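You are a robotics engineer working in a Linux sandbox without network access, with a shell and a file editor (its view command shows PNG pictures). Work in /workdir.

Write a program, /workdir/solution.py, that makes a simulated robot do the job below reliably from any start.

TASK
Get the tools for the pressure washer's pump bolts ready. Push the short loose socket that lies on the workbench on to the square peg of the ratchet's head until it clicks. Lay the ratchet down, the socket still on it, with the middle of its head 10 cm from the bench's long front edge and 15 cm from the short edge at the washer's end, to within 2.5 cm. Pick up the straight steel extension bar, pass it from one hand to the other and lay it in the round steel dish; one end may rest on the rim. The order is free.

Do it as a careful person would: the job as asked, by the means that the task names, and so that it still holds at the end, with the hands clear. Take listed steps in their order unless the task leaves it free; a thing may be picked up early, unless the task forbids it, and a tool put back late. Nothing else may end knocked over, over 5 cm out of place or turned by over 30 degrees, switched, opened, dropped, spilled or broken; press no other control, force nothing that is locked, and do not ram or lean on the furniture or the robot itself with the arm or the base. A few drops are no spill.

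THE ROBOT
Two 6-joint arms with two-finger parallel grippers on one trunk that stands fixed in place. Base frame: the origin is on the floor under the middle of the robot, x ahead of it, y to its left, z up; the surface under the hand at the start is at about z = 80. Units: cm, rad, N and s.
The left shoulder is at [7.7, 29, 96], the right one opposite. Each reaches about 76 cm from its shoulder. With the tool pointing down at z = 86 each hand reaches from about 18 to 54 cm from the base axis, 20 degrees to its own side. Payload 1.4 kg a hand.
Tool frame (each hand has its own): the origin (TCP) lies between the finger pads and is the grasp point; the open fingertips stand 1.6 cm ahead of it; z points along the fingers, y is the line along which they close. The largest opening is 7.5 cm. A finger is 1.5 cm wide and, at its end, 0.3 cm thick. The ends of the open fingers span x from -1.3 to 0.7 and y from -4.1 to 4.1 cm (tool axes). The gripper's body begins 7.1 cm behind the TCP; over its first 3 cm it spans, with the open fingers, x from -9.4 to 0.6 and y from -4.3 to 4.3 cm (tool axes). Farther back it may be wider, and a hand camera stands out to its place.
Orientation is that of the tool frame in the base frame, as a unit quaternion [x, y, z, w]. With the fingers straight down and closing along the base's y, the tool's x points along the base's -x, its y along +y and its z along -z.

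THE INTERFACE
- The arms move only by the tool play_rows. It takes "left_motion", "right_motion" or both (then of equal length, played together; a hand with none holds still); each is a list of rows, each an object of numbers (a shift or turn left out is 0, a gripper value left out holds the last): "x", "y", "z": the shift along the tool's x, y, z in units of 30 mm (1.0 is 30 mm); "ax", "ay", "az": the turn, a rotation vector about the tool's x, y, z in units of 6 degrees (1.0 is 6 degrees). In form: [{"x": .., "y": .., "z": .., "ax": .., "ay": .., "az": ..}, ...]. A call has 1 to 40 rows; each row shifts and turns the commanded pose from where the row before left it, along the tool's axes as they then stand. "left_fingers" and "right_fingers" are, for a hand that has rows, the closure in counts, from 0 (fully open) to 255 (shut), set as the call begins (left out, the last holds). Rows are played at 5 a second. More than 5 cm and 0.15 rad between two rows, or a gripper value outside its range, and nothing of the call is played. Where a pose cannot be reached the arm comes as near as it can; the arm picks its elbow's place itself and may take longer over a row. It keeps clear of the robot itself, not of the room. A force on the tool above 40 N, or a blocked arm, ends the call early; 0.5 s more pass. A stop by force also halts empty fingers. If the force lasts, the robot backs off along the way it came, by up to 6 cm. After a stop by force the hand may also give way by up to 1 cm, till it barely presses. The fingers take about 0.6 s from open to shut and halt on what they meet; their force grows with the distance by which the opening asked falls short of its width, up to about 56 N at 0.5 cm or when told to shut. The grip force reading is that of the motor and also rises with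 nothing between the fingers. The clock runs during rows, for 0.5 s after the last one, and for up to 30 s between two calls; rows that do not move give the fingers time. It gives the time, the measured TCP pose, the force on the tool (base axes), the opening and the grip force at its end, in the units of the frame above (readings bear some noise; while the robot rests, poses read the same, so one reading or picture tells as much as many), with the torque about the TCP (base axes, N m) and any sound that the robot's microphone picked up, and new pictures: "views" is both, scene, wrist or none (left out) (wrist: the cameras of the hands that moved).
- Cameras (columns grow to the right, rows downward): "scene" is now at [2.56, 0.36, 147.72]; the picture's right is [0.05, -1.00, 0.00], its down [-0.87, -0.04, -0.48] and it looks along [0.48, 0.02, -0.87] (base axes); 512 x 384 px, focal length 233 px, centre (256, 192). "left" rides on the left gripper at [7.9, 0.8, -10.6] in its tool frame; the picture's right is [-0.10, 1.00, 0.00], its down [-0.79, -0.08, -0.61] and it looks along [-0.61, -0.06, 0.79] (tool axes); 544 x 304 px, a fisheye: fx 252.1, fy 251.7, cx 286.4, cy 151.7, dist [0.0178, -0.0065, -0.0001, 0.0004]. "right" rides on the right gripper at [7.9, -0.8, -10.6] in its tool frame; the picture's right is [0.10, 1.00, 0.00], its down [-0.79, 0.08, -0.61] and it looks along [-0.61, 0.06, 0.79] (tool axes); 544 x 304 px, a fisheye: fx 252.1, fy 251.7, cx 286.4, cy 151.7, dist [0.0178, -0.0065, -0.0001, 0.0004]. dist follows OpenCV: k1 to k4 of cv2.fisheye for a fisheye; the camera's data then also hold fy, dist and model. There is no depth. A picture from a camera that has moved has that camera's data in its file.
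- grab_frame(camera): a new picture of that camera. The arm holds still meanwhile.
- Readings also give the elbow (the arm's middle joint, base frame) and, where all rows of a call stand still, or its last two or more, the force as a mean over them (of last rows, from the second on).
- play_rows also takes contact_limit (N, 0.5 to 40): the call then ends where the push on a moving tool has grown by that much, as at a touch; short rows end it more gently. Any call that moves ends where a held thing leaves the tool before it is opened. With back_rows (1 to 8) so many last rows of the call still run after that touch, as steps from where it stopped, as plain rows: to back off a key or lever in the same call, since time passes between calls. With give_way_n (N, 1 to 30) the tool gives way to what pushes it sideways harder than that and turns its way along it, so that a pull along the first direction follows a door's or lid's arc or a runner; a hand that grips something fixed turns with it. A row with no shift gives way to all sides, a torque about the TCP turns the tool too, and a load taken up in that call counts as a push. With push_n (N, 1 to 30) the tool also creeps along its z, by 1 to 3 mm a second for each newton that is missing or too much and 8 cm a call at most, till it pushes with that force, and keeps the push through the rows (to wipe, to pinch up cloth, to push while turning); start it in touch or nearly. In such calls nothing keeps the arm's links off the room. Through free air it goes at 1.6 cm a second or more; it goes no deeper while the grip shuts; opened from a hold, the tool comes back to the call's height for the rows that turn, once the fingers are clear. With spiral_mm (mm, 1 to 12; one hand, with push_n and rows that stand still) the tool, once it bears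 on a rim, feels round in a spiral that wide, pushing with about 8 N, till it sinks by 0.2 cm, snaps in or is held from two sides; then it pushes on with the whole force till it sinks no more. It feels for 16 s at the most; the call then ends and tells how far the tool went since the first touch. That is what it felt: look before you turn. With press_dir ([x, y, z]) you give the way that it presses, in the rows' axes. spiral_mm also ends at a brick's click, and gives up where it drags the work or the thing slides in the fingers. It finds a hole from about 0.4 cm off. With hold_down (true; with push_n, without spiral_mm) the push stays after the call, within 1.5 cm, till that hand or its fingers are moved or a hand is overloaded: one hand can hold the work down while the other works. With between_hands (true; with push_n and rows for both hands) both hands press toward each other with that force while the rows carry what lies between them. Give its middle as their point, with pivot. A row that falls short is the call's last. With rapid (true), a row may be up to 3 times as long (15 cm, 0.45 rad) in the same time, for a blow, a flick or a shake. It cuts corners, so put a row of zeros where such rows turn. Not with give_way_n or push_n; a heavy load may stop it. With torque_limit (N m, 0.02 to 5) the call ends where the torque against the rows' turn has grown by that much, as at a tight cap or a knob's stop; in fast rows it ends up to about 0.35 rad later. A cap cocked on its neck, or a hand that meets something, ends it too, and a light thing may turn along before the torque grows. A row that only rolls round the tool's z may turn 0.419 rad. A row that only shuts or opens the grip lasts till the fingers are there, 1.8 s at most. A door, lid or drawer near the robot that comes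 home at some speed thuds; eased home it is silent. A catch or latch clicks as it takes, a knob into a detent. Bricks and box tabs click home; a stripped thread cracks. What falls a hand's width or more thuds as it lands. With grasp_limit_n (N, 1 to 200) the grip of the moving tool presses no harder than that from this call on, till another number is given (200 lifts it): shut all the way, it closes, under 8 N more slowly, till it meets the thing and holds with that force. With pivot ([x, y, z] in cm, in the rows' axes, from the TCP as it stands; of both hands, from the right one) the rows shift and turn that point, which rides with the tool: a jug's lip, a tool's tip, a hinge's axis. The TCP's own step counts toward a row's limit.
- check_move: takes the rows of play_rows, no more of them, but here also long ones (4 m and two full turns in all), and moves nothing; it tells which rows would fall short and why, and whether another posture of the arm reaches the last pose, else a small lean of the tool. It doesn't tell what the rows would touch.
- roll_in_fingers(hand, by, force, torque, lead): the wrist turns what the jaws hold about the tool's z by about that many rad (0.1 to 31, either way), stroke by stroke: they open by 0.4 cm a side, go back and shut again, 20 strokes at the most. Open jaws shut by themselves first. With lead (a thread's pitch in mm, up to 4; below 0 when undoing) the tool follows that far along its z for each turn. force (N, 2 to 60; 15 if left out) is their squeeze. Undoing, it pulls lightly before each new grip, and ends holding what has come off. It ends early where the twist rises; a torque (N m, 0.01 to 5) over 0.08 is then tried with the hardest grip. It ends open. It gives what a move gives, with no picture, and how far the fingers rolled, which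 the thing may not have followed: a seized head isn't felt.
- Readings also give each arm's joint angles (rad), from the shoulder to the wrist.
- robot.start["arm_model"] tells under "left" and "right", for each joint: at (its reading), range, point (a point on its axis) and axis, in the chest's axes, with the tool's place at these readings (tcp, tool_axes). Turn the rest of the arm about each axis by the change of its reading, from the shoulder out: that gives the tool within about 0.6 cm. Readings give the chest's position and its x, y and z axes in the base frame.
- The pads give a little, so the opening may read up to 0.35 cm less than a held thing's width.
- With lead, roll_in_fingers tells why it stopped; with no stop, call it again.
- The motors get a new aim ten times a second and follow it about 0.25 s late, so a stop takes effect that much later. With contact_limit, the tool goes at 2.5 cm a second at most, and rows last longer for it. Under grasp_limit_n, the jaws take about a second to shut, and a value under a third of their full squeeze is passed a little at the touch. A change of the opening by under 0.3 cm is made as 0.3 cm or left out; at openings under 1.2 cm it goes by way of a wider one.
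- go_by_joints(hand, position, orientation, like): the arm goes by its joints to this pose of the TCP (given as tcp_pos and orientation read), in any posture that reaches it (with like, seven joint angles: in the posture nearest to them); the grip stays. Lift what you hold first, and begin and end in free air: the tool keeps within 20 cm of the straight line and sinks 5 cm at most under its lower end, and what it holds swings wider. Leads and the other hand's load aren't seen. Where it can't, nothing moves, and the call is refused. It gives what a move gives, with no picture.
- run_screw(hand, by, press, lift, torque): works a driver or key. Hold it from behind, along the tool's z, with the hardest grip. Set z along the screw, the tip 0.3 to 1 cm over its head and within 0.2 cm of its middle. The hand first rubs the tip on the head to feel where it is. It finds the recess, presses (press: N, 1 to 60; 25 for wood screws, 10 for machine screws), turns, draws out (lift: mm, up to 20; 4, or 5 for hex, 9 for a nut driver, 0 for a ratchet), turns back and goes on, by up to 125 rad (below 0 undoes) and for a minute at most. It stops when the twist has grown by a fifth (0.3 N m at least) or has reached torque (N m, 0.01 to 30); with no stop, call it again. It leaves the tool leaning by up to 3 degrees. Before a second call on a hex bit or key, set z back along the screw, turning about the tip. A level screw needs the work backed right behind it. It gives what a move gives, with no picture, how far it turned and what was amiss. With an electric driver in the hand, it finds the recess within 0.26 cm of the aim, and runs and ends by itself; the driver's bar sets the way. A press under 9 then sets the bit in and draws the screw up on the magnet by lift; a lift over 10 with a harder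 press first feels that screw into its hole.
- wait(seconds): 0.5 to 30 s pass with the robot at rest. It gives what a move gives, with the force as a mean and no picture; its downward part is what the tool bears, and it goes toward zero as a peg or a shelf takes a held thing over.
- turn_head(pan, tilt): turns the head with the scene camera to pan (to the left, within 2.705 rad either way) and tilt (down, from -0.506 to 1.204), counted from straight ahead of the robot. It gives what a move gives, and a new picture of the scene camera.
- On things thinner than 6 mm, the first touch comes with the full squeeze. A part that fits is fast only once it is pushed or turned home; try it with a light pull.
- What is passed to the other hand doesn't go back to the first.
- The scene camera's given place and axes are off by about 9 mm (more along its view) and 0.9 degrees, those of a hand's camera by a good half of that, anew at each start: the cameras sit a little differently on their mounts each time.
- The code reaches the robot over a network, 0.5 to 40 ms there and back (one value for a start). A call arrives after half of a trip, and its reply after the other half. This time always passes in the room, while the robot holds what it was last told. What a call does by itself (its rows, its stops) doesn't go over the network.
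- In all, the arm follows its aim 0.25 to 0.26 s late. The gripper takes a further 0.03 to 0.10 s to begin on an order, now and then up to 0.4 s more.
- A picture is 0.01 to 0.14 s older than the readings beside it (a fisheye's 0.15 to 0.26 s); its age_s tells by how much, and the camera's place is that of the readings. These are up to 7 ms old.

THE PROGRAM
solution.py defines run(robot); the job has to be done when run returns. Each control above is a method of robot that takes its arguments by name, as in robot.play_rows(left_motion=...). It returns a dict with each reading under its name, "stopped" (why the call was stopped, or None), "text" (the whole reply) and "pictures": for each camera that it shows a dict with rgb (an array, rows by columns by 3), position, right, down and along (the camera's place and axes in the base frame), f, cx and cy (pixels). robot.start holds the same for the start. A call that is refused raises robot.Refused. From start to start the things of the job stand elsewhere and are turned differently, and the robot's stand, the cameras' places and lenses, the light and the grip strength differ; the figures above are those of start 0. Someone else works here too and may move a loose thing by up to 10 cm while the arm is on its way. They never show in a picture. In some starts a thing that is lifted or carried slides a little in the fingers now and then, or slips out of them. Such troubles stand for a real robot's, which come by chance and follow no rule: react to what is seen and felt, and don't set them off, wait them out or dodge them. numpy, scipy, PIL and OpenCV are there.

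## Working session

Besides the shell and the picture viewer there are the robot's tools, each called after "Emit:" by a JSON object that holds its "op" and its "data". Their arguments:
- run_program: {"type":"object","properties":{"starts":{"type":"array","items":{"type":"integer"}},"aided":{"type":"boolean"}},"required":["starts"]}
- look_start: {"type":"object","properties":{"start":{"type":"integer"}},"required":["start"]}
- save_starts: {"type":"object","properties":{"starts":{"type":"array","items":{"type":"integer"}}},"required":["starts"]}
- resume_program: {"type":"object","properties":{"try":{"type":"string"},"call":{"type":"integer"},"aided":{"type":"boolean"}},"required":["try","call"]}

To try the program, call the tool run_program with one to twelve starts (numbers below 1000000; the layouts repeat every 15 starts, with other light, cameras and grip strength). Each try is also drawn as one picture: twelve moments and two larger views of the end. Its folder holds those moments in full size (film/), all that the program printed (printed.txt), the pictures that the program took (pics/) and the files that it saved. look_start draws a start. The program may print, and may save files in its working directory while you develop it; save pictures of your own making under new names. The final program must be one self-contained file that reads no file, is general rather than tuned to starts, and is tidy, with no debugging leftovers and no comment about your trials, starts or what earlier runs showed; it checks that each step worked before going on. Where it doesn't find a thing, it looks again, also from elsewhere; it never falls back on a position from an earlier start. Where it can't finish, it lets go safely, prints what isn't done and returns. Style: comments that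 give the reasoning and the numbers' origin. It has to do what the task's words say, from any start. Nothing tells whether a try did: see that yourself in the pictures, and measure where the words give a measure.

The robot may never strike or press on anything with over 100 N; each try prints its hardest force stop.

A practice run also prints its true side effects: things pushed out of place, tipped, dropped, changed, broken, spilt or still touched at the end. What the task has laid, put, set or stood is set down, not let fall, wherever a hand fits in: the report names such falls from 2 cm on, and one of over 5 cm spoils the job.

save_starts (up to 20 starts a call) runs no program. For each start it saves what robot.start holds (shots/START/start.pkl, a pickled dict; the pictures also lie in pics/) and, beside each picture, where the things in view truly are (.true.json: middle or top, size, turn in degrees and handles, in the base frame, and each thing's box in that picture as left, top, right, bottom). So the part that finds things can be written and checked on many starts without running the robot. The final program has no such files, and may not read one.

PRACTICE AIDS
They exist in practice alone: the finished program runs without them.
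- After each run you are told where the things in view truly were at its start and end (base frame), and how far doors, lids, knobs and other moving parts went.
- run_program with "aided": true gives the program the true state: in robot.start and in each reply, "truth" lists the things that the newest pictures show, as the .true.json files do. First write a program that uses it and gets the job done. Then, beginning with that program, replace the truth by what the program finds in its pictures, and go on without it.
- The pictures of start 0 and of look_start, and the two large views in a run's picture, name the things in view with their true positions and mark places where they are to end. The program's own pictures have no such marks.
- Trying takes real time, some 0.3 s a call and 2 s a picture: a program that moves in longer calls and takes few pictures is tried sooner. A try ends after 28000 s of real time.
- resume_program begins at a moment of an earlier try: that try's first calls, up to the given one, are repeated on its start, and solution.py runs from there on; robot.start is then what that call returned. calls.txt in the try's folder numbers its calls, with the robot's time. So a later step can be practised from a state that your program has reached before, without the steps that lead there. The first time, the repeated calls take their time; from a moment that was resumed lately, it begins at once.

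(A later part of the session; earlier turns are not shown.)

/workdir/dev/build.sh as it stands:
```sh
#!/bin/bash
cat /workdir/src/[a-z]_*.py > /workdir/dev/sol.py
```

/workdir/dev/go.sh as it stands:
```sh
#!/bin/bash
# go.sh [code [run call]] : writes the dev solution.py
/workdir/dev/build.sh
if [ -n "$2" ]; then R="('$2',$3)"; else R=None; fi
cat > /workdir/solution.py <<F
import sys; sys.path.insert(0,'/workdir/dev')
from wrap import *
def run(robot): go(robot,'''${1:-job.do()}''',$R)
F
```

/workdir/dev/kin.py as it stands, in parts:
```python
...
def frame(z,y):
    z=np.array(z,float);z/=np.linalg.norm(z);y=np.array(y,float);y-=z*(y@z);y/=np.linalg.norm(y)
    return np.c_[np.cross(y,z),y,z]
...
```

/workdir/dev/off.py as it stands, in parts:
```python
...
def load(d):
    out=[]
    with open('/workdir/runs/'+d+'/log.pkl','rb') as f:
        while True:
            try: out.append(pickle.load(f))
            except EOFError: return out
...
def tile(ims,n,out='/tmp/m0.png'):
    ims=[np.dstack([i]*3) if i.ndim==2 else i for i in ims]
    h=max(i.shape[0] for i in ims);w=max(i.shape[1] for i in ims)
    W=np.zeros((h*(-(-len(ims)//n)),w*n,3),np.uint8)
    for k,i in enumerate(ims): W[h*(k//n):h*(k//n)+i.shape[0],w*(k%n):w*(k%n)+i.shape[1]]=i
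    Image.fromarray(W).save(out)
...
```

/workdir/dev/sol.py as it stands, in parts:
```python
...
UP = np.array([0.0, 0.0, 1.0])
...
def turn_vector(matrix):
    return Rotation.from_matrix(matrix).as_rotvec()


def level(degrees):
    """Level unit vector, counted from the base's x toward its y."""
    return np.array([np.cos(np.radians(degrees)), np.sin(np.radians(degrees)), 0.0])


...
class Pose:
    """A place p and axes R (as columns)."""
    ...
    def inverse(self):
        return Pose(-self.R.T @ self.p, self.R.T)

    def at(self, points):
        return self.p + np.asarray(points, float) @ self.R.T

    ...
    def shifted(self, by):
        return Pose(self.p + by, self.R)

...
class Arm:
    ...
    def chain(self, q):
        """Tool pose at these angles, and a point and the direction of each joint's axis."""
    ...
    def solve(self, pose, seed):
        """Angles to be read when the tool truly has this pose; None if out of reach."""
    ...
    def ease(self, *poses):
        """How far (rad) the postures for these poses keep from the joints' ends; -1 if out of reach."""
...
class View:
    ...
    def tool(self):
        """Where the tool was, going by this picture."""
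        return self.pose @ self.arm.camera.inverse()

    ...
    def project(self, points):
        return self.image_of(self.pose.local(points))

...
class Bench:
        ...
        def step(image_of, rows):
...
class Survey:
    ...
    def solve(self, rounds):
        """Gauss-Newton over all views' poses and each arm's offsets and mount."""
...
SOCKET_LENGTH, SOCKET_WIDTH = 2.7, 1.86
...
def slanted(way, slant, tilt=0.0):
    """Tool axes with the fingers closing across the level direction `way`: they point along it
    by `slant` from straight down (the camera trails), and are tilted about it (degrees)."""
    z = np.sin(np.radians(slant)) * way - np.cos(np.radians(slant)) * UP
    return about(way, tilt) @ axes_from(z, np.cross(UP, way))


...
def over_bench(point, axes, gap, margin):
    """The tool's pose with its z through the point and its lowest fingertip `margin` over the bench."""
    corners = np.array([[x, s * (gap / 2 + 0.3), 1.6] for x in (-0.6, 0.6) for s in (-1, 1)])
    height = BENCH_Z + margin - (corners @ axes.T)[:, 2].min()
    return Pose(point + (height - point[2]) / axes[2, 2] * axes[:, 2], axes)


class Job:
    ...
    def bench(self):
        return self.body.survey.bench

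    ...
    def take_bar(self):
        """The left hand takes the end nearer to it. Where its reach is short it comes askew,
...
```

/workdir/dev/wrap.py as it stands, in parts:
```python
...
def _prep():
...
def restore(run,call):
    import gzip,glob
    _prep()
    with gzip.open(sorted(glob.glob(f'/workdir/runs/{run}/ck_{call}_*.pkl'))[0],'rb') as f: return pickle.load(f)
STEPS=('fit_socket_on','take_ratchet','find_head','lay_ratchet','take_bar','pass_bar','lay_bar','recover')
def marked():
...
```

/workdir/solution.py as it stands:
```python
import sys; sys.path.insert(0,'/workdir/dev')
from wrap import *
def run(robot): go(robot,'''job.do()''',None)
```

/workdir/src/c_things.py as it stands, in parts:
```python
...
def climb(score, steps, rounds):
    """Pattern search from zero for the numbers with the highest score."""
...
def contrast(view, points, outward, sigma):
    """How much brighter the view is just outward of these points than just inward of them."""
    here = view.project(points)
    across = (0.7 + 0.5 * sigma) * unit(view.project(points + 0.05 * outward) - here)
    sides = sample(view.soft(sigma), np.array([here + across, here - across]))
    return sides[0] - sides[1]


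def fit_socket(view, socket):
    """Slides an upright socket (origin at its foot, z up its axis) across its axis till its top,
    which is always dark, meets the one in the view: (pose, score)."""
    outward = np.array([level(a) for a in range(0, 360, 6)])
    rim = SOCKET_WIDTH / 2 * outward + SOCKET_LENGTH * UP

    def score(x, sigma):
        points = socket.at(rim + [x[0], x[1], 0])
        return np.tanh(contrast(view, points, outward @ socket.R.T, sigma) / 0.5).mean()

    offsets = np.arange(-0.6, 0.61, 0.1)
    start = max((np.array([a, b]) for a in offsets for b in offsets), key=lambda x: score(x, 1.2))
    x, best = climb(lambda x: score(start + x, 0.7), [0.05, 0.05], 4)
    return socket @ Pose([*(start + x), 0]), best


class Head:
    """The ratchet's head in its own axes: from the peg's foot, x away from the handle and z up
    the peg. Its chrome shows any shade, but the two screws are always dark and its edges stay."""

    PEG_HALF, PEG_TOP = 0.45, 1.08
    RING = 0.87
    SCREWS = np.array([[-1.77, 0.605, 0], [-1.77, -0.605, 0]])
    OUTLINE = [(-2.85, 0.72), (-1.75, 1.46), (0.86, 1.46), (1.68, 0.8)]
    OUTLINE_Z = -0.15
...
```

View /tmp/m0.png

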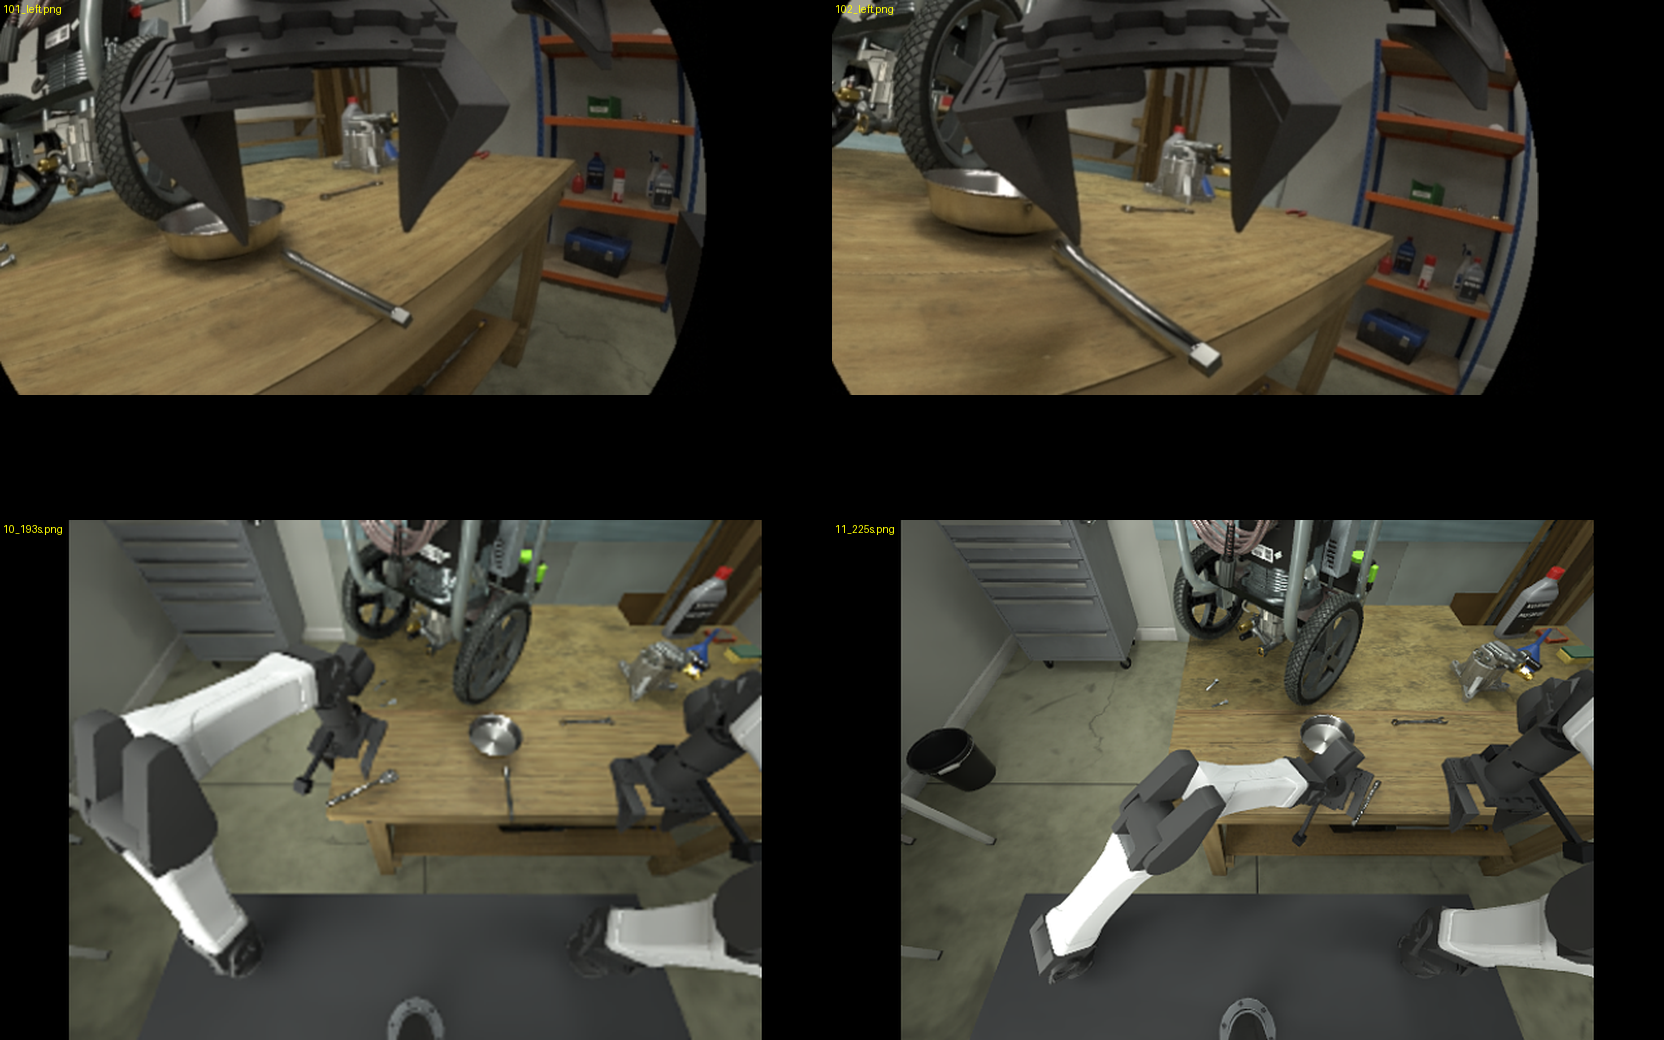

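```bash
cd /workdir && for s in 110 111 108; do sed -n '/socket in hand/p;/work place/,/push 10/p' runs/029_start$s/dev.txt | cut -c1-200| sed "s/('//g; s/'//g"; done
```

```text
#24 socket in hand [-0.14 -0.03  2.18] [ 0.01 -0.   -1.  ] 0.7 [ 0.01 -0.   -1.  ] [ 0.05  0.03 -0.04]
#44 work place [39.71 -7.58 82.15] [40.5  -8.03 82.54] [ratc, [38.4, -0.6, 81.6], -78.0, 16)]
#44 >>> find_head t 122.1
#48 prior roll 14.18 -75.76
#48 head [40.5  -8.03 82.54] [40.32 -7.54 82.15] 1.41 roll 16.05 -75.65 1.5 [ratc, [38.5, -0.6, 81.6], -78.0, 16)]
#53 landed -0.13 [40.37 -7.46 82.03]
#53 slide [ 0.19 -0.29 -0.33] foot [-0.02 -0.06  1.08] dark 0.67 slid [-0.04  0.05] 0.69 F [-1.6 -0.2  7.1] [sock, [39.4, -8.7, 84.4], -77.0, 16)]
#54 slide [ 0.26 -0.12 -0.63] foot [-0.01 -0.02  1.06] dark 0.64 slid [-0.03  0.04] 0.7 F [-1.9 -0.5  7.9] [sock, [39.4, -8.7, 84.4], -77.0, 16)]
#55 slide [ 0.28 -0.06 -0.93] foot [-0.01 -0.06  1.11] dark 0.66 slid [-0.05  0.05] 0.7 F [-4.3 -2.5  7.8] [sock, [39.5, -8.7, 84.4], -77.0, 16)]
#56 slide [ 0.31  0.1  -1.23] foot [-0.03 -0.02  1.05] dark 0.7 slid [-0.05  0.05] 0.69 F [-3.6 -1.5 10.8] [sock, [39.5, -8.7, 84.4], -77.0, 16)]
#61 landed 0.02 [40.43 -7.51 82.07]
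#61 slide [-0.06  0.26 -0.02] foot [-0.    0.17  1.08] dark 0.66 slid [-0.03  0.05] 0.69 F [-5.  -3.5  4.9] [sock, [39.7, -8.7, 84.5], -77.0, 16)]
#62 slide [-0.06  0.13 -0.32] foot [0.02 0.14 1.11] dark 0.7 slid [-0.03  0.04] 0.69 F [-2.1 -1.8  6. ] [sock, [39.7, -8.7, 84.5], -78.0, 16)]
#63 slide [-0.12  0.05 -0.62] foot [0.03 0.16 1.08] dark 0.68 slid [-0.04  0.05] 0.69 F [-1.5 -0.9  7.6] [sock, [39.7, -8.7, 84.5], -77.0, 16)]
#64 slide [-0.19 -0.07 -0.92] foot [0.01 0.19 1.06] dark 0.6 slid [-0.04  0.05] 0.69 F [-1.6 -1.1 10.2] [sock, [39.7, -8.7, 84.5], -78.0, 16)]
#69 landed -0.02 [40.42 -7.57 82.04]
#69 slide [-0.25 -0.04 -0.07] foot [-0.17 -0.02  1.08] dark 0.68 slid [-0.03  0.05] 0.69 F [-3.4 -1.7  4.8] [sock, [39.5, -8.6, 84.5], -77.0, 16)]
#70 slide [ 0.05 -0.22 -0.07] foot [-0.15 -0.03  1.1 ] dark 0.62 slid [-0.04  0.05] 0.67 F [-1.7 -1.   4. ] [sock, [39.5, -8.7, 84.5], -77.0, 17)]
#71 slide [ 0.22 -0.32 -0.07] foot [-0.14 -0.05  1.14] dark 0.64 slid [-0.05  0.05] 0.67 F [1.1 1.6 5.4] [sock, [39.5, -8.7, 84.5], -77.0, 16)]
#72 slide [ 0.4  -0.41 -0.07] foot [-0.09  0.01  1.08] dark 0.71 slid [-0.04  0.05] 0.67 F [-1.   0.2  6.3] [sock, [39.5, -8.7, 84.5], -77.0, 17)]
#73 slide [ 0.52 -0.57 -0.07] foot [-0.01 -0.06  1.08] dark 0.69 slid [-0.03  0.05] 0.68 F [-0.1  0.9  4.6] [sock, [39.5, -8.8, 84.4], -77.0, 17)]
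#74 slide [ 0.55 -0.75 -0.37] foot [-0.01 -0.04  1.06] dark 0.66 slid [-0.03  0.05] 0.69 F [-2.4 -0.5  6.3] [sock, [39.5, -8.8, 84.4], -77.0, 18)]
#75 slide [ 0.56 -0.95 -0.37] foot [ 0.01 -0.07  1.08] dark 0.66 slid [-0.05  0.05] 0.69 F [-1.2  0.3  6.4] [sock, [39.5, -8.9, 84.4], -78.0, 18)]
#76 slide [ 0.54 -1.08 -0.67] foot [-0.01 -0.07  1.03] dark 0.63 slid [-0.05  0.05] 0.69 F [-2.4 -1.   7.7] [sock, [39.5, -8.9, 84.4], -77.0, 18)]
#77 slide [ 0.56 -1.24 -0.97] foot [ 0.01 -0.07  1.03] dark 0.62 slid [-0.03  0.05] 0.7 F [-0.8 -0.7  8.8] [sock, [39.5, -8.9, 84.4], -77.0, 18)]
#82 landed 0.03 [40.54 -7.73 82.09]
#82 slide [0.04 0.12 0.07] foot [-0.11  0.12  1.08] dark 0.65 slid [-0.04  0.05] 0.69 F [-4.1 -0.8  5.3] [sock, [39.7, -8.7, 84.5], -77.0, 16)]
#83 slide [ 0.28 -0.14  0.07] foot [-0.09  0.13  1.04] dark 0.73 slid [-0.04  0.05] 0.69 F [-1.5 -0.5  4.9] [sock, [39.7, -8.7, 84.5], -77.0, 17)]
#84 slide [ 0.4  -0.3   0.07] foot [0.02 0.09 0.77] dark 0.66 slid [-0.04  0.05] 0.69 F [-3.4 -1.5  1.6] [sock, [39.8, -8.8, 84.2], -77.0, 17)]
#86 push 10 0.69 [-7.6 -3.2 11.8] [ratc, [38.7, -0.8, 81.6], -78.0, 15), sock, [39.9, -8.8, 83.9], -77.0, 17)]
#24 socket in hand [ 0.06 -0.01  2.35] [ 0.  0. -1.] 0.77 [ 0.  0. -1.] [ 0.08 -0.01 -0.05]
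#42 work place [34.03  2.57 82.15] [35.4   1.78 82.89] [ratc, [34.2, 8.9, 81.6], -78.0, 13)]
#42 >>> find_head t 120.3
#46 prior roll 15.6 -76.01
#46 head [35.4   1.78 82.89] [35.47  2.06 82.15] 1.63 roll 15.79 -75.24 2.0 [ratc, [34.3, 8.8, 81.6], -78.0, 13)]
#50 landed 0.05 [35.51  2.07 82.21]
#50 slide [0.13 0.06 0.25] foot [-0.28  0.21  1.08] dark 0.83 slid [-0.01  0.01] 0.79 F [-2.  -1.7  4.2] [sock, [35.3, 1.0, 84.5], -77.0, 16)]
#51 slide [ 0.41 -0.15  0.25] foot [-0.04  0.21  1.07] dark 0.78 slid [-0.01  0.01] 0.78 F [-0.6  0.1  3.2] [sock, [35.3, 0.8, 84.5], -77.0, 16)]
#52 slide [ 0.44 -0.34  0.25] foot [0.21 0.09 1.01] dark 0.93 slid [-0.01  0.01] 0.79 F [-0.5 -1.8  2.5] [sock, [35.3, 0.5, 84.5], -77.0, 16)]
#53 slide [ 0.26 -0.42  0.25] foot [0.23 0.03 1.  ] dark 0.89 slid [-0.01  0.01] 0.79 F [-2.  -2.6  3.5] [sock, [35.2, 0.5, 84.5], -78.0, 16)]
#54 slide [ 0.06 -0.44  0.25] foot [ 0.03 -0.07  1.05] dark 0.69 slid [-0.01  0.01] 0.79 F [-2.2 -2.6  2.7] [sock, [35.1, 0.7, 84.4], -77.0, 17)]
#55 slide [-0.01 -0.26  0.25] foot [-0.02 -0.04  1.05] dark 0.76 slid [-0.01  0.01] 0.79 F [1.  0.2 4.2] [sock, [35.2, 0.7, 84.4], -77.0, 16)]
#56 slide [ 0.04 -0.14 -0.05] foot [-0.04  0.04  0.96] dark 0.67 slid [-0.01  0.01] 0.79 F [-1.5 -2.7  3.6] [sock, [35.2, 0.7, 84.4], -77.0, 16)]
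#57 slide [ 0.15 -0.26 -0.35] foot [-0.02  0.    1.  ] dark 0.71 slid [-0.01  0.01] 0.78 F [-2.7 -3.2  3.9] [sock, [35.2, 0.7, 84.4], -77.0, 16)]
#58 slide [ 0.2  -0.26 -0.65] foot [-0.04  0.01  0.98] dark 0.84 slid [-0.01  0.01] 0.8 F [-2.9 -1.9  6.9] [sock, [35.2, 0.7, 84.4], -77.0, 16)]
#63 landed -0.09 [35.58  2.19 82.15]
#63 slide [ 0.12  0.08 -0.16] foot [-0.26  0.38  1.08] dark 0.86 slid [-0.01  0.01] 0.78 F [-0.1  0.3  5.4] [sock, [35.5, 1.0, 84.6], -77.0, 16)]
#64 slide [ 0.37 -0.16 -0.16] foot [-0.24  0.37  1.12] dark 0.87 slid [-0.01  0.01] 0.8 F [-1.1 -1.1  4.7] [sock, [35.5, 1.0, 84.6], -77.0, 17)]
#65 slide [ 0.51 -0.31 -0.16] foot [-0.13  0.31  1.12] dark 0.87 slid [-0.01  0.01] 0.77 F [-1.  -0.4  3.6] [sock, [35.5, 0.9, 84.6], -77.0, 17)]
#66 slide [ 0.62 -0.47 -0.16] foot [-0.09  0.26  1.11] dark 0.79 slid [-0.01  0.01] 0.78 F [-2.3 -2.7  4.2] [sock, [35.4, 0.8, 84.6], -77.0, 17)]
#67 slide [ 0.73 -0.64 -0.16] foot [0.05 0.2  1.11] dark 0.83 slid [-0.01  0.01] 0.78 F [-0.1 -0.1  3.7] [sock, [35.4, 0.7, 84.5], -78.0, 17)]
#68 slide [ 0.62 -0.81 -0.16] foot [0.03 0.05 0.78] dark 0.86 slid [-0.01  0.01] 0.78 F [-2.3 -3.   3.1] [sock, [35.4, 0.7, 84.2], -78.0, 17)]
#70 push 10 0.65 [-4.3 -5.5 10.6] [ratc, [34.4, 8.8, 81.6], -78.0, 14), sock, [35.4, 0.7, 84.0], -77.0, 17)]
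#24 socket in hand [-0.02 -0.    2.3 ] [-0.06 -0.   -1.  ] 0.71 [-0.06 -0.   -1.  ] [-0.03  0.08 -0.04]
#41 work place [45.3  -8.02 82.15] [46.27 -8.6  82.54] [ratc, [43.7, -0.5, 81.6], -78.0, 14)]
#41 >>> find_head t 122.6
#45 prior roll 14.5 -77.74
#45 head [46.27 -8.6  82.54] [46.15 -8.18 82.15] 1.51 roll 14.5 -77.25 0.0 [ratc, [43.8, -0.5, 81.6], -78.0, 14)]
#48 landed -0.01 [46.27 -8.17 82.16]
#48 slide [0.01 0.01 0.27] foot [-0.18  0.26  1.08] dark 0.83 slid [-0.02  0.01] 0.63 F [-0.6 -0.7  3.3] [sock, [44.9, -8.4, 84.5], -77.0, 15)]
#49 slide [ 0.21 -0.27  0.27] foot [0.   0.29 1.06] dark 0.85 slid [-0.02  0.01] 0.63 F [0.5 1.2 3. ] [sock, [44.9, -8.6, 84.5], -78.0, 15)]
#50 slide [ 0.21 -0.47  0.27] foot [0.17 0.26 1.06] dark 0.83 slid [-0.02  0.01] 0.64 F [2.4 0.8 3.8] [sock, [44.9, -8.7, 84.5], -78.0, 15)]
#51 slide [ 0.1  -0.64  0.27] foot [0.13 0.14 1.06] dark 0.74 slid [-0.02  0.01] 0.61 F [0.7 1.5 2.4] [sock, [44.8, -8.7, 84.5], -78.0, 16)]
#52 slide [-0.03 -0.79  0.27] foot [ 0.09 -0.04  1.04] dark 0.83 slid [-0.02  0.01] 0.64 F [0.8 0.3 2.4] [sock, [44.7, -8.7, 84.4], -78.0, 16)]
#53 slide [-0.21 -0.7   0.27] foot [ 0.1  -0.16  1.04] dark 0.83 slid [-0.02  0.01] 0.65 F [-2.7 -1.9  2. ] [sock, [44.6, -8.8, 84.4], -78.0, 15)]
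#54 slide [-0.32 -0.53  0.27] foot [-0.09 -0.11  1.04] dark 0.82 slid [-0.03  0.02] 0.64 F [-1.8 -1.5  1.8] [sock, [44.6, -8.6, 84.4], -78.0, 15)]
#55 slide [-0.19 -0.38  0.27] foot [-0.06 -0.08  0.98] dark 0.81 slid [-0.03  0.03] 0.64 F [-3.5 -2.7  1. ] [sock, [44.6, -8.6, 84.4], -78.0, 15)]
#56 slide [-0.07 -0.22  0.27] foot [-0.03 -0.05  1.01] dark 0.83 slid [-0.02  0.02] 0.66 F [-0.6 -1.2  1.4] [sock, [44.7, -8.6, 84.4], -78.0, 15)]
#57 slide [ 0.01 -0.08 -0.03] foot [-0.03  0.03  1.  ] dark 0.75 slid [-0.02  0.01] 0.67 F [-4.7 -2.9  2.6] [sock, [44.7, -8.7, 84.5], -78.0, 15)]
#58 slide [ 0.09 -0.17 -0.33] foot [0.   0.13 0.7 ] dark 0.81 slid [-0.03  0.01] 0.65 F [-2.1 -1.4  2.9] [sock, [44.9, -8.6, 84.2], -78.0, 15)]
#60 push 10 0.77 [-6.9 -3.7 10.7] [ratc, [43.9, -0.6, 81.6], -78.0, 14), sock, [45.0, -8.6, 83.9], -78.0, 15)]
```

```bash
cd /workdir && cat > /tmp/a.py <<'E'
import sys; sys.path.insert(0,'/workdir/dev')
from off import *
import wrap,glob
for run,pt in (('029_start103',[38.3,-24.6,80.7]),('029_start108',[39.0,-23.8,80.7]),('029_start110',[34,-23.3,80.7])):
    f=glob.glob(f'/workdir/runs/{run}/ck_*take_bar.pkl')[0]; n=int(f.split('ck_')[1].split('_')[0])
    job,_,_=wrap.restore(run,n); arm=job.arms['left']
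    print(run,job.bench.frame.p,np.degrees(arm.offsets), np.degrees(arm.limits).T)
    for slant in (30,40,50,60,70,80):
        row=[]
        for askew in (0,10,20,25,30,35,40,50):
            g=over_bench(np.array(pt),slanted(level(-askew),slant),3.5,0.1)
            row.append(arm.ease(g,g.shifted(4*UP)))
        print(slant,np.array(row))
    g=over_bench(np.array(pt),slanted(level(-35),60),3.5,0.1); q=arm.solve(g,arm.home); print(None if q is None else np.degrees(q))
E
python3 /tmp/a.py
```

```text
029_start103 [37.59 21.95 80.  ] [ 1.12 -0.03 -0.19 -2.14  1.54  2.14] [[-148.  -88.    2.  -88.    2. -118.]
 [ 173.  118.  175.   88.  178.  118.]]
30 [-1. -1. -1. -1. -1. -1. -1. -1.]
40 [-1.   -1.   -1.   -1.   -0.03  0.06  0.11  0.16]
50 [-1.   -1.    0.18  0.24  0.28  0.32  0.34  0.38]
60 [-1.    0.2   0.34  0.39  0.43  0.46  0.48  0.51]
70 [0.09 0.33 0.45 0.49 0.52 0.55 0.57 0.6 ]
80 [0.24 0.4  0.5  0.53 0.57 0.59 0.62 0.64]
[ 64.44  55.82  79.67  -9.29 114.6   14.32]
029_start108 [37.4 23.  80. ] [-0.6   0.48 -0.73 -0.23  0.64  0.35] [[-148.  -88.    2.  -88.    2. -118.]
 [ 173.  118.  175.   88.  178.  118.]]
30 [-1. -1. -1. -1. -1. -1. -1. -1.]
40 [-1.   -1.   -1.   -1.    0.05  0.11  0.14  0.18]
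50 [-1.    0.    0.21  0.27  0.31  0.34  0.37  0.4 ]
60 [-1.    0.24  0.37  0.41  0.45  0.48  0.5   0.53]
70 [0.15 0.36 0.47 0.51 0.54 0.57 0.59 0.62]
80 [0.28 0.42 0.52 0.55 0.59 0.61 0.63 0.66]
[ 65.09  54.46  81.96 -12.37 114.61  15.44]
029_start110 [31.   23.22 80.  ] [-1.37  0.56 -0.28  2.81  1.96 -0.01] [[-148.  -88.    2.  -88.    2. -118.]
 [ 173.  118.  175.   88.  178.  118.]]
30 [-1.   -1.   -1.   -1.   -1.   -1.   -1.    0.03]
40 [-1.   -1.    0.13  0.19  0.24  0.27  0.3   0.33]
50 [-1.    0.18  0.32  0.37  0.4   0.44  0.46  0.49]
60 [0.07 0.32 0.44 0.49 0.52 0.55 0.58 0.61]
70 [0.21 0.42 0.53 0.57 0.61 0.63 0.66 0.69]
80 [0.26 0.43 0.58 0.61 0.64 0.67 0.69 0.73]
[ 70.93  49.78  90.36 -18.2  117.46  19.02]
```

```bash
cd /workdir && for s in 100 101 102 103 104 105 106 107 109; do echo == $s; sed -n '/socket in hand/p;/ head /,/push 10/p' runs/029_start$s/dev.txt | cut -c1-200| sed "s/('//g; s/'//g" | grep -v "^  \|push\|prior"; done
```

```text
== 100
#23 socket in hand [ 0.27 -0.23  2.17] [-0.21 -0.   -0.98] 0.49 [-0.21 -0.01 -0.98] [-0.01  0.06 -0.04]
#44 head [40.74  2.04 82.75] [40.82  2.54 82.15] 1.33 roll 15.09 -74.88 2.5 [ratc, [39.0, 9.2, 81.6], -78.0, 14)]
#49 landed -0.02 [40.85  2.65 82.14]
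#49 slide [ 0.   -0.24 -0.14] foot [ 0.19 -0.01  1.08] dark 0.72 slid [-0.25  0.51] 0.42 F [-0.4  0.3  6.3] [sock, [39.8, 1.1, 84.5], -77.0, 15)]
#50 slide [-0.35 -0.23 -0.14] foot [0.26 0.05 0.87] dark 0.59 slid [-0.16 -0.03] 0.45 F [-1.1 -1.   3. ] [sock, [40.0, 1.1, 84.2], -78.0, 15)]
== 101
#23 socket in hand [-0.19 -0.04  2.35] [ 0. -0. -1.] 0.56 [ 0.   -0.01 -1.  ] [ 0.04 -0.03 -0.09]
#46 head [40.09 -4.13 82.54] [40.21 -3.61 82.15] 1.07 roll 13.57 -77.7 -0.5 [ratc, [38.6, 4.3, 81.6], -78.0, 13)]
#50 landed -0.07 [40.3  -3.56 82.1 ]
#50 slide [-0.01 -0.2   0.12] foot [-0.15  0.31  1.08] dark 0.51 slid [-0.08  0.07] 0.55 F [ 0.1 -0.5  4.5] [sock, [39.9, -3.6, 84.6], -77.0, 14)]
#51 slide [ 0.13 -0.52  0.12] foot [-0.09  0.25  1.09] dark 0.52 slid [-0.06  0.08] 0.55 F [ 0.6 -0.5  4. ] [sock, [39.8, -3.7, 84.6], -78.0, 15)]
#52 slide [ 0.2  -0.71  0.12] foot [0.04 0.07 0.94] dark 0.48 slid [-0.07  0.07] 0.56 F [-1.  -1.   1.7] [sock, [39.8, -3.8, 84.3], -78.0, 15)]
#53 slide [ 0.11 -0.89  0.12] foot [0.05 0.06 0.78] dark 0.46 slid [-0.06  0.05] 0.55 F [0.6 0.1 2.4] [sock, [39.8, -3.8, 84.2], -78.0, 15)]
== 102
#23 socket in hand [-0.14  0.01  2.09] [ 0. -0. -1.] 0.64 [ 0.   -0.01 -1.  ] [-0.01  0.01 -0.1 ]
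#43 head [35.69  1.5  82.73] [35.86  2.05 82.15] 1.38 roll 16.77 -76.07 1.5 [ratc, [34.3, 9.1, 81.6], -79.0, 15)]
#46 landed -0.01 [35.81  2.07 82.12]
#46 slide [-0.05 -0.    0.21] foot [-0.2   0.24  1.08] dark 0.59 slid [-0.04  0.02] 0.67 F [-1.8 -1.9  3.6] [sock, [35.2, 1.2, 84.5], -78.0, 17)]
#47 slide [ 0.18 -0.27  0.21] foot [0.2  0.11 1.07] dark 0.65 slid [-0.04  0.02] 0.66 F [ 0.3 -0.6  3.1] [sock, [35.2, 0.8, 84.5], -78.0, 17)]
#48 slide [ 0.   -0.37  0.21] foot [-0.    0.09  0.83] dark 0.68 slid [-0.04  0.01] 0.67 F [-1.7 -2.7  1.2] [sock, [35.2, 1.0, 84.2], -79.0, 18)]
== 103
#23 socket in hand [-0.01 -0.01  2.32] [ 0. -0. -1.] 0.79 [ 0. -0. -1.] [ 0.1   0.07 -0.05]
#47 head [45.67 -9.77 82.58] [45.68 -9.27 82.15] 1.44 roll 13.91 -78.73 -1.0 [ratc, [43.6, -0.6, 81.6], -78.0, 12)]
#51 landed -0.04 [45.64 -9.09 82.11]
#51 slide [-0.19 -0.22 -0.06] foot [0.   0.27 1.08] dark 0.65 slid [0. 0.] 0.8 F [-2.5 -1.6  4.6] [sock, [44.8, -8.6, 84.6], -78.0, 15)]
#52 slide [-0.19 -0.57 -0.06] foot [-0.03  0.21  1.14] dark 0.63 slid [-0.01  0.  ] 0.82 F [ 0.7 -0.3  4.2] [sock, [44.8, -8.6, 84.6], -78.0, 15)]
#53 slide [-0.16 -0.77 -0.06] foot [-0.03  0.17  1.14] dark 0.68 slid [-0.01 -0.  ] 0.81 F [-1.2 -1.7  4.6] [sock, [44.7, -8.6, 84.6], -78.0, 15)]
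#54 slide [-0.13 -0.97 -0.06] foot [0.02 0.01 0.92] dark 0.7 slid [-0.01 -0.  ] 0.83 F [-0.4 -1.1  2.6] [sock, [44.7, -8.7, 84.3], -78.0, 16)]
#55 slide [-0.19 -1.01 -0.36] foot [0.01 0.05 0.72] dark 0.65 slid [-0.01 -0.  ] 0.83 F [2.6 0.9 5. ] [sock, [44.7, -8.7, 84.1], -78.0, 16)]
== 104
#23 socket in hand [-0.19 -0.02  2.34] [ 0. -0. -1.] 0.63 [ 0.   -0.01 -1.  ] [ 0.    0.07 -0.06]
#45 head [40.16 -3.81 82.65] [40.09 -3.63 82.15] 1.23 roll 14.74 -77.38 0.0 [ratc, [38.7, 4.0, 81.6], -78.0, 15)]
#50 landed -0.1 [40.19 -3.53 82.08]
#50 slide [ 0.04 -0.37 -0.15] foot [-0.05  0.15  1.08] dark 0.59 slid [-0.02  0.05] 0.64 F [2.4 1.9 7.1] [sock, [39.7, -4.0, 84.5], -78.0, 15)]
#51 slide [ 0.15 -0.7  -0.15] foot [-0.03  0.1   1.16] dark 0.5 slid [-0.03  0.06] 0.63 F [-0.5  0.4  4. ] [sock, [39.7, -4.0, 84.5], -78.0, 16)]
#52 slide [ 0.21 -0.89 -0.15] foot [0.01 0.   0.89] dark 0.5 slid [-0.02  0.05] 0.63 F [-1.4 -1.5  3.4] [sock, [39.7, -4.1, 84.3], -78.0, 16)]
== 105
#24 socket in hand [-0.09 -0.01  2.43] [-0.  0. -1.] 0.72 [-0.  0. -1.] [ 0.    0.03 -0.03]
#49 head [35.44 -4.31 82.72] [35.44 -3.85 82.15] 1.51 roll 11.72 -77.99 -0.5 [ratc, [34.2, 3.9, 81.6], -79.0, 12)]
#54 landed -0.06 [35.46 -3.82 82.1 ]
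#54 slide [-0.02 -0.14  0.01] foot [-0.1   0.14  1.08] dark 0.87 slid [-0.02  0.03] 0.66 F [-2.  -0.8  5.1] [sock, [35.3, -4.0, 84.5], -77.0, 12)]
#55 slide [ 0.19 -0.43  0.01] foot [-0.13  0.12  1.12] dark 0.79 slid [-0.03  0.03] 0.67 F [-0.1  0.2  4.4] [sock, [35.2, -4.0, 84.5], -78.0, 13)]
#56 slide [ 0.33 -0.56  0.01] foot [-0.13  0.13  1.1 ] dark 0.85 slid [-0.03  0.03] 0.68 F [-2.  -0.9  4.1] [sock, [35.2, -4.0, 84.6], -78.0, 13)]
#57 slide [ 0.48 -0.7   0.01] foot [-0.12  0.13  1.06] dark 0.83 slid [-0.03  0.03] 0.68 F [-0.8 -1.2  4.3] [sock, [35.2, -4.1, 84.5], -78.0, 13)]
#58 slide [ 0.61 -0.85  0.01] foot [0.01 0.1  0.75] dark 0.92 slid [-0.03  0.02] 0.68 F [ 0.4 -0.4  1.9] [sock, [35.3, -4.2, 84.2], -78.0, 13)]
== 106
#24 socket in hand [ 0.11 -0.    2.52] [-0.07 -0.   -1.  ] 0.78 [-0.07 -0.   -1.  ] [ 0.03  0.06 -0.07]
#44 head [40.48  0.37 82.4 ] [40.46  0.73 82.15] 1.5 roll 15.95 -79.08 -1.5 [ratc, [39.2, 9.4, 81.6], -78.0, 14)]
#49 landed -0.08 [40.58  0.84 82.11]
#49 slide [-0.01 -0.15  0.3 ] foot [-0.21  0.15  1.08] dark 0.83 slid [0.01 0.01] 0.7 F [-4.1 -2.   3.8] [sock, [40.1, 1.5, 84.5], -78.0, 17)]
#50 slide [ 0.27 -0.36  0.3 ] foot [0.06 0.08 0.85] dark 0.74 slid [0.01 0.01] 0.62 F [2.3 2.  3. ] [sock, [40.2, 1.3, 84.2], -78.0, 17)]
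== 107
#24 socket in hand [-0.14 -0.03  2.19] [ 0. -0. -1.] 0.78 [ 0. -0. -1.] [-0.02  0.11 -0.03]
#48 head [39.61 -5.29 82.44] [39.57 -4.76 82.15] 1.48 roll 12.16 -79.65 -2.0 [ratc, [38.8, 4.3, 81.6], -78.0, 14)]
#53 landed -0.03 [39.55 -4.76 82.12]
#53 slide [ 0.05 -0.25  0.01] foot [-0.18  0.17  1.08] dark 0.78 slid [-0.01  0.  ] 0.78 F [-1.  -1.5  4.2] [sock, [39.9, -3.5, 84.6], -78.0, 13)]
#54 slide [ 0.3  -0.49  0.01] foot [-0.14  0.16  1.09] dark 0.76 slid [-0.01  0.01] 0.78 F [-0.6 -0.4  3.5] [sock, [39.9, -3.6, 84.6], -78.0, 14)]
#55 slide [ 0.44 -0.64  0.01] foot [-0.06  0.1   1.09] dark 0.83 slid [-0.01  0.01] 0.77 F [-0.2 -0.6  2.7] [sock, [39.8, -3.7, 84.5], -78.0, 14)]
#56 slide [ 0.53 -0.82  0.01] foot [0.05 0.02 0.78] dark 0.79 slid [-0.01  0.01] 0.78 F [-0.2 -0.1  3.3] [sock, [39.9, -3.8, 84.2], -78.0, 14)]
== 109
#23 socket in hand [-0.22  0.01  2.28] [ 0. -0. -1.] 0.74 [ 0. -0. -1.] [ 0.03  0.09 -0.09]
#46 head [40.5  -3.99 82.65] [40.55 -3.53 82.15] 1.48 roll 14.22 -77.25 0.0 [ratc, [39.1, 4.2, 81.6], -78.0, 14)]
#50 landed -0.06 [40.65 -3.49 82.12]
#50 slide [-0.04 -0.23  0.06] foot [-0.07  0.19  1.08] dark 0.76 slid [-0.01 -0.01] 0.76 F [0.  0.8 5. ] [sock, [40.1, -3.8, 84.5], -78.0, 14)]
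#51 slide [ 0.08 -0.56  0.06] foot [-0.01  0.06  0.72] dark 0.79 slid [-0.01  0.  ] 0.78 F [-0.9 -0.9  2.1] [sock, [40.1, -3.8, 84.1], -79.0, 15)]
```

```bash
cd /workdir && cat > /tmp/a.py <<'E'
import sys; sys.path.insert(0,'/workdir/dev')
from off import *
import wrap,glob
def ck(run,name):
    f=glob.glob(f'/workdir/runs/{run}/ck_*_{name}.pkl')[0]; n=int(f.split('ck_')[1].split('_')[0])
    return wrap.restore(run,n)[0]
out=[]
for run in ['029_start%d'%i for i in range(100,112)]+['028_start10','028_start21','028_start3']:
    job=ck(run,'take_ratchet'); v=job.body.survey.views[-1]; s=v.tool@job.held['right'][1]
    out.append((run,v.rgb,v,s))
    v.grains={}; v.arm=v.arm
pickle.dump([(r,v,s) for r,_,v,s in out],open('/tmp/sockviews.pkl','wb'))
ims=[]
for run,rgb,v,s in out:
    c=v.project(s.at([0,0,1.8])).round().astype(int); Z=4
    im=cv2.resize(rgb[c[1]-45:c[1]+45,c[0]-40:c[0]+40],None,fx=Z,fy=Z,interpolation=cv2.INTER_CUBIC)
    im=(255*(im/255.)**0.7).astype(np.uint8)
    for z in (0,SOCKET_LENGTH):
        for a in range(0,360,15):
            p=(v.project(s.at(SOCKET_WIDTH/2*level(a)+z*UP))-c+[40,45]+0.5)*Z
            cv2.circle(im,tuple(p.round().astype(int)),1,(255,0,0),-1)
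    im=im[::-1,::-1].copy(); cv2.putText(im,run,(2,12),0,0.45,(255,255,0)); ims.append(im)
tile(ims,5)
E
python3 /tmp/a.py
```

```text
(no output)
```

View /tmp/m0.png

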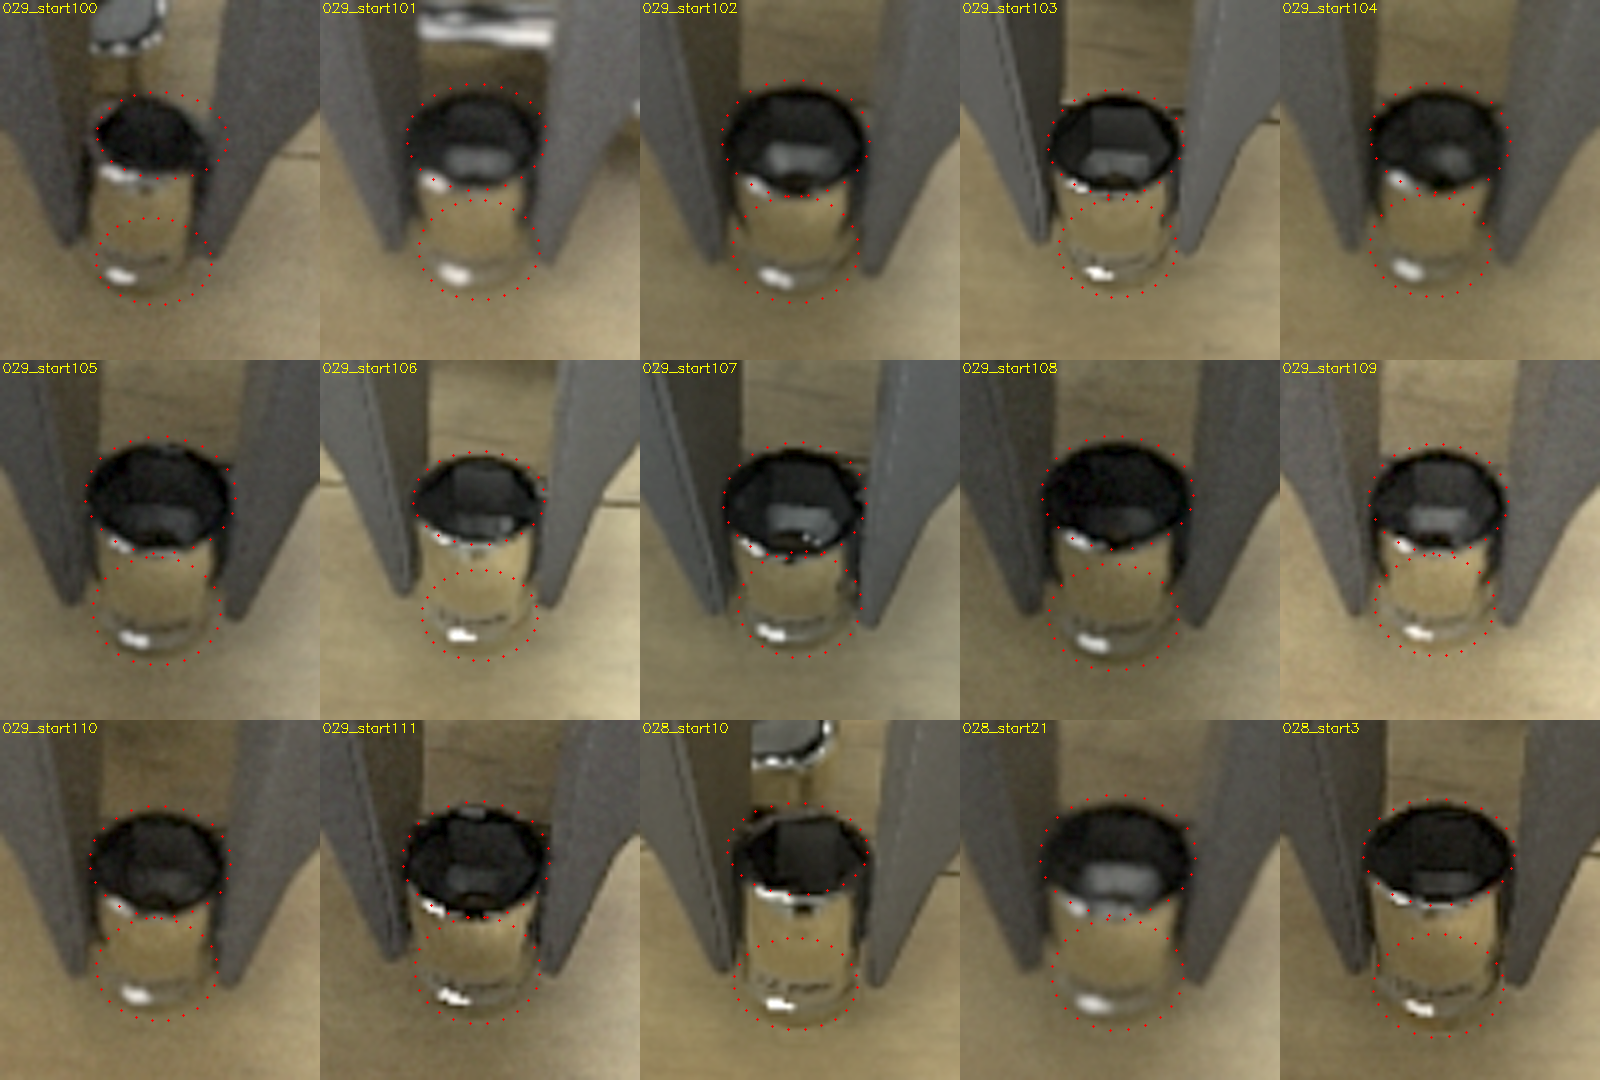

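```bash
cd /workdir && python3 - <<'E'
p='src/c_things.py'; s=open(p).read()
a=s.index('def fit_socket'); b=s.index('class Head')
s=s[:a]+'''def fit_socket(view, socket):
    """Slides a held socket (origin at its foot, z up its axis, y along the jaws' line) between
    the pads till its dark mouth meets the one in the view: (pose, score). The rim round the
    mouth may be dark or bright, so the radius is left open."""
    outward = np.array([level(a) for a in range(0, 360, 6)])

    def score(x, sigma):
        points = socket.at(x[1] * outward + [x[0], 0, SOCKET_LENGTH])
        return np.tanh(contrast(view, points, outward @ socket.R.T, sigma) / 0.5).mean()

    start = max((np.array([a, radius]) for a in np.arange(-0.8, 0.81, 0.05) for radius in (0.8, 0.9)),
                key=lambda x: score(x, 1.2))
    x, best = climb(lambda x: score(start + x, 0.7), [0.04, 0.04], 4)
    return socket @ Pose([start[0] + x[0], 0, 0]), best


'''+s[b:]
open(p,'w').write(s)
E
dev/build.sh; cat > /tmp/b.py <<'E'
import sys; sys.path.insert(0,'/workdir/dev')
from off import *
import wrap; wrap._prep()
for run,v,s in pickle.load(open('/tmp/sockviews.pkl','rb')):
    h=v.tool.inverse()@s; h0=Pose(h.p*[1,0,1],h.R)
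    s2,sc=fit_socket(v,v.tool@h0); print(run,h.p,(v.tool.inverse()@s2).p,round(sc,2))
E
python3 /tmp/b.py
```

```text
029_start100 [ 0.27 -0.23  2.17] [ 0.3  -0.    2.17] 0.8
029_start101 [-0.19 -0.04  2.35] [-0.15 -0.    2.35] 0.69
029_start102 [-0.14  0.01  2.09] [-0.11 -0.    2.09] 0.82
029_start103 [-0.01 -0.01  2.32] [0.01 0.   2.32] 0.91
029_start104 [-0.19 -0.02  2.34] [-0.18 -0.    2.34] 0.78
029_start105 [-0.09 -0.01  2.43] [-0.06  0.    2.43] 0.87
029_start106 [ 0.11 -0.    2.52] [0.14 0.   2.52] 0.87
029_start107 [-0.14 -0.03  2.19] [-0.13 -0.    2.19] 0.86
029_start108 [-0.02 -0.    2.3 ] [0.  0.  2.3] 0.84
029_start109 [-0.22  0.01  2.28] [-0.21 -0.    2.28] 0.83
029_start110 [-0.14 -0.03  2.18] [-0.12 -0.    2.18] 0.83
029_start111 [ 0.06 -0.01  2.35] [0.07 0.   2.35] 0.84
028_start10 [0.24 0.09 2.1 ] [0.35 0.   2.08] 0.71
028_start21 [-0.06 -0.    2.38] [-0.03  0.    2.38] 0.74
028_start3 [0.26 0.01 2.06] [ 0.27 -0.    2.06] 0.89
```

```bash
cd /workdir && ls runs/029_start110/*.pkl runs/029_start102/*.pkl runs/029_start103/*.pkl; grep -rn "check_move" old/*.py dev/*.py runs/*/printed.txt 2>/dev/null | head -5; cat > /tmp/code.py <<'E'
arm=job.arms['left']; R=job.body.robot
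pt=job.places[BAR].p+[-4.6,0,0.7]
for askew,slant in ((0,30),(0,40),(0,50),(0,60),(10,50),(10,60),(20,50),(20,60),(0,70)):
    g=over_bench(pt,slanted(level(-askew),slant),3,0.1).shifted(-1*UP)
    rows=[]; last=arm.chain(arm.aim)[0]; q=arm.aim
    for p in (g.shifted(8*UP),g):
        q=arm.solve(p,q)
        if q is None: break
        now=arm.chain(q)[0]; step=last.inverse()@now; last=now
        rows.append(dict(zip(("x","y","z","ax","ay","az"),np.r_[step.p/3,np.degrees(turn_vector(step.R))/6].tolist())))
    if q is None: print(askew,slant,'no'); continue
    r=R.r.check_move(left_motion=rows)
    print(askew,slant,g.at([7.9,0,-10.6]),{k:v for k,v in r.items()})
E
dev/go.sh "exec(open(\"/tmp/code.py\").read())" 029_start110 105; cp /tmp/code.py dev/code.py; sed -i 's#/tmp/code.py#/workdir/dev/code.py#' solution.py; mv dev/code.py dev/snippet.py; sed -i 's#dev/code.py#dev/snippet.py#' solution.py; cat solution.py
```

```text
runs/029_start102/ck_16_fit_socket_on.pkl
runs/029_start102/ck_25_take_ratchet.pkl
runs/029_start102/ck_39_find_head.pkl
runs/029_start102/ck_56_lay_ratchet.pkl
runs/029_start102/ck_70_take_bar.pkl
runs/029_start102/ck_80_pass_bar.pkl
runs/029_start102/ck_94_lay_bar.pkl
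runs/029_start102/log.pkl
runs/029_start103/ck_16_fit_socket_on.pkl
runs/029_start103/ck_26_take_ratchet.pkl
runs/029_start103/ck_43_find_head.pkl
runs/029_start103/ck_63_lay_ratchet.pkl
runs/029_start103/ck_76_take_bar.pkl
runs/029_start103/log.pkl
runs/029_start110/ck_105_take_bar.pkl
runs/029_start110/ck_114_pass_bar.pkl
runs/029_start110/ck_125_lay_bar.pkl
runs/029_start110/ck_16_fit_socket_on.pkl
runs/029_start110/ck_27_take_ratchet.pkl
runs/029_start110/ck_44_find_head.pkl
runs/029_start110/ck_92_lay_ratchet.pkl
runs/029_start110/log.pkl
import sys; sys.path.insert(0,'/workdir/dev')
from wrap import *
def run(robot): go(robot,'''exec(open("/workdir/dev/snippet.py").read())''',('029_start110',105))
```

Emit:
{"op": "resume_program", "data": {"try": "029_start110", "call": 105, "aided": true}}

```text
start 110: the program ran to its end; ended at 241 s after 6 calls; force stops 0; side effects: none; picture: runs/030_start110/film.png
truly, at the start (base frame, cm): ratchet middle [46.3, 4.4, 81.6], turned -90.0 degrees; workbench top [73.2, -52.4, 80.0], turned -90.0 degrees; extension bar middle [36.8, -23.8, 80.7], turned -91.0 degrees; steel parts dish middle [54.0, -22.0, 82.1], turned -90.0 degrees; socket middle [40.0, -5.0, 81.3], turned -90.0 degrees; right washer wheel middle [73.5, -21.4, 95.3], turned to 0.0 degrees (shut 0.0, open 360.0)
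truly, at the end (base frame, cm): ratchet middle [38.3, 13.1, 81.6], turned -62.0 degrees; workbench top [73.2, -52.4, 80.0], turned -90.0 degrees; extension bar middle [36.8, -23.8, 80.7], turned -91.0 degrees; steel parts dish middle [54.0, -22.0, 82.1], turned -90.0 degrees; socket middle [41.5, 5.7, 83.3], turned -61.0 degrees; pump bolt middle [69.5, 8.8, 80.6], turned -138.0 degrees
truly, parts that move: right washer wheel turns from 0 (shut) to 360 (open) degrees: 0 at the start, 0 to 0 on the way, 0 at the end; old pump inlet nut turns from 0 (shut) to 360 (open) degrees: -0 at the start, -0 to -0 on the way, -0 at the end; right engine lug slides from 0 (shut) to 0 (open) mm: 0 at the start, 0 to 0 on the way, 0 at the end
```

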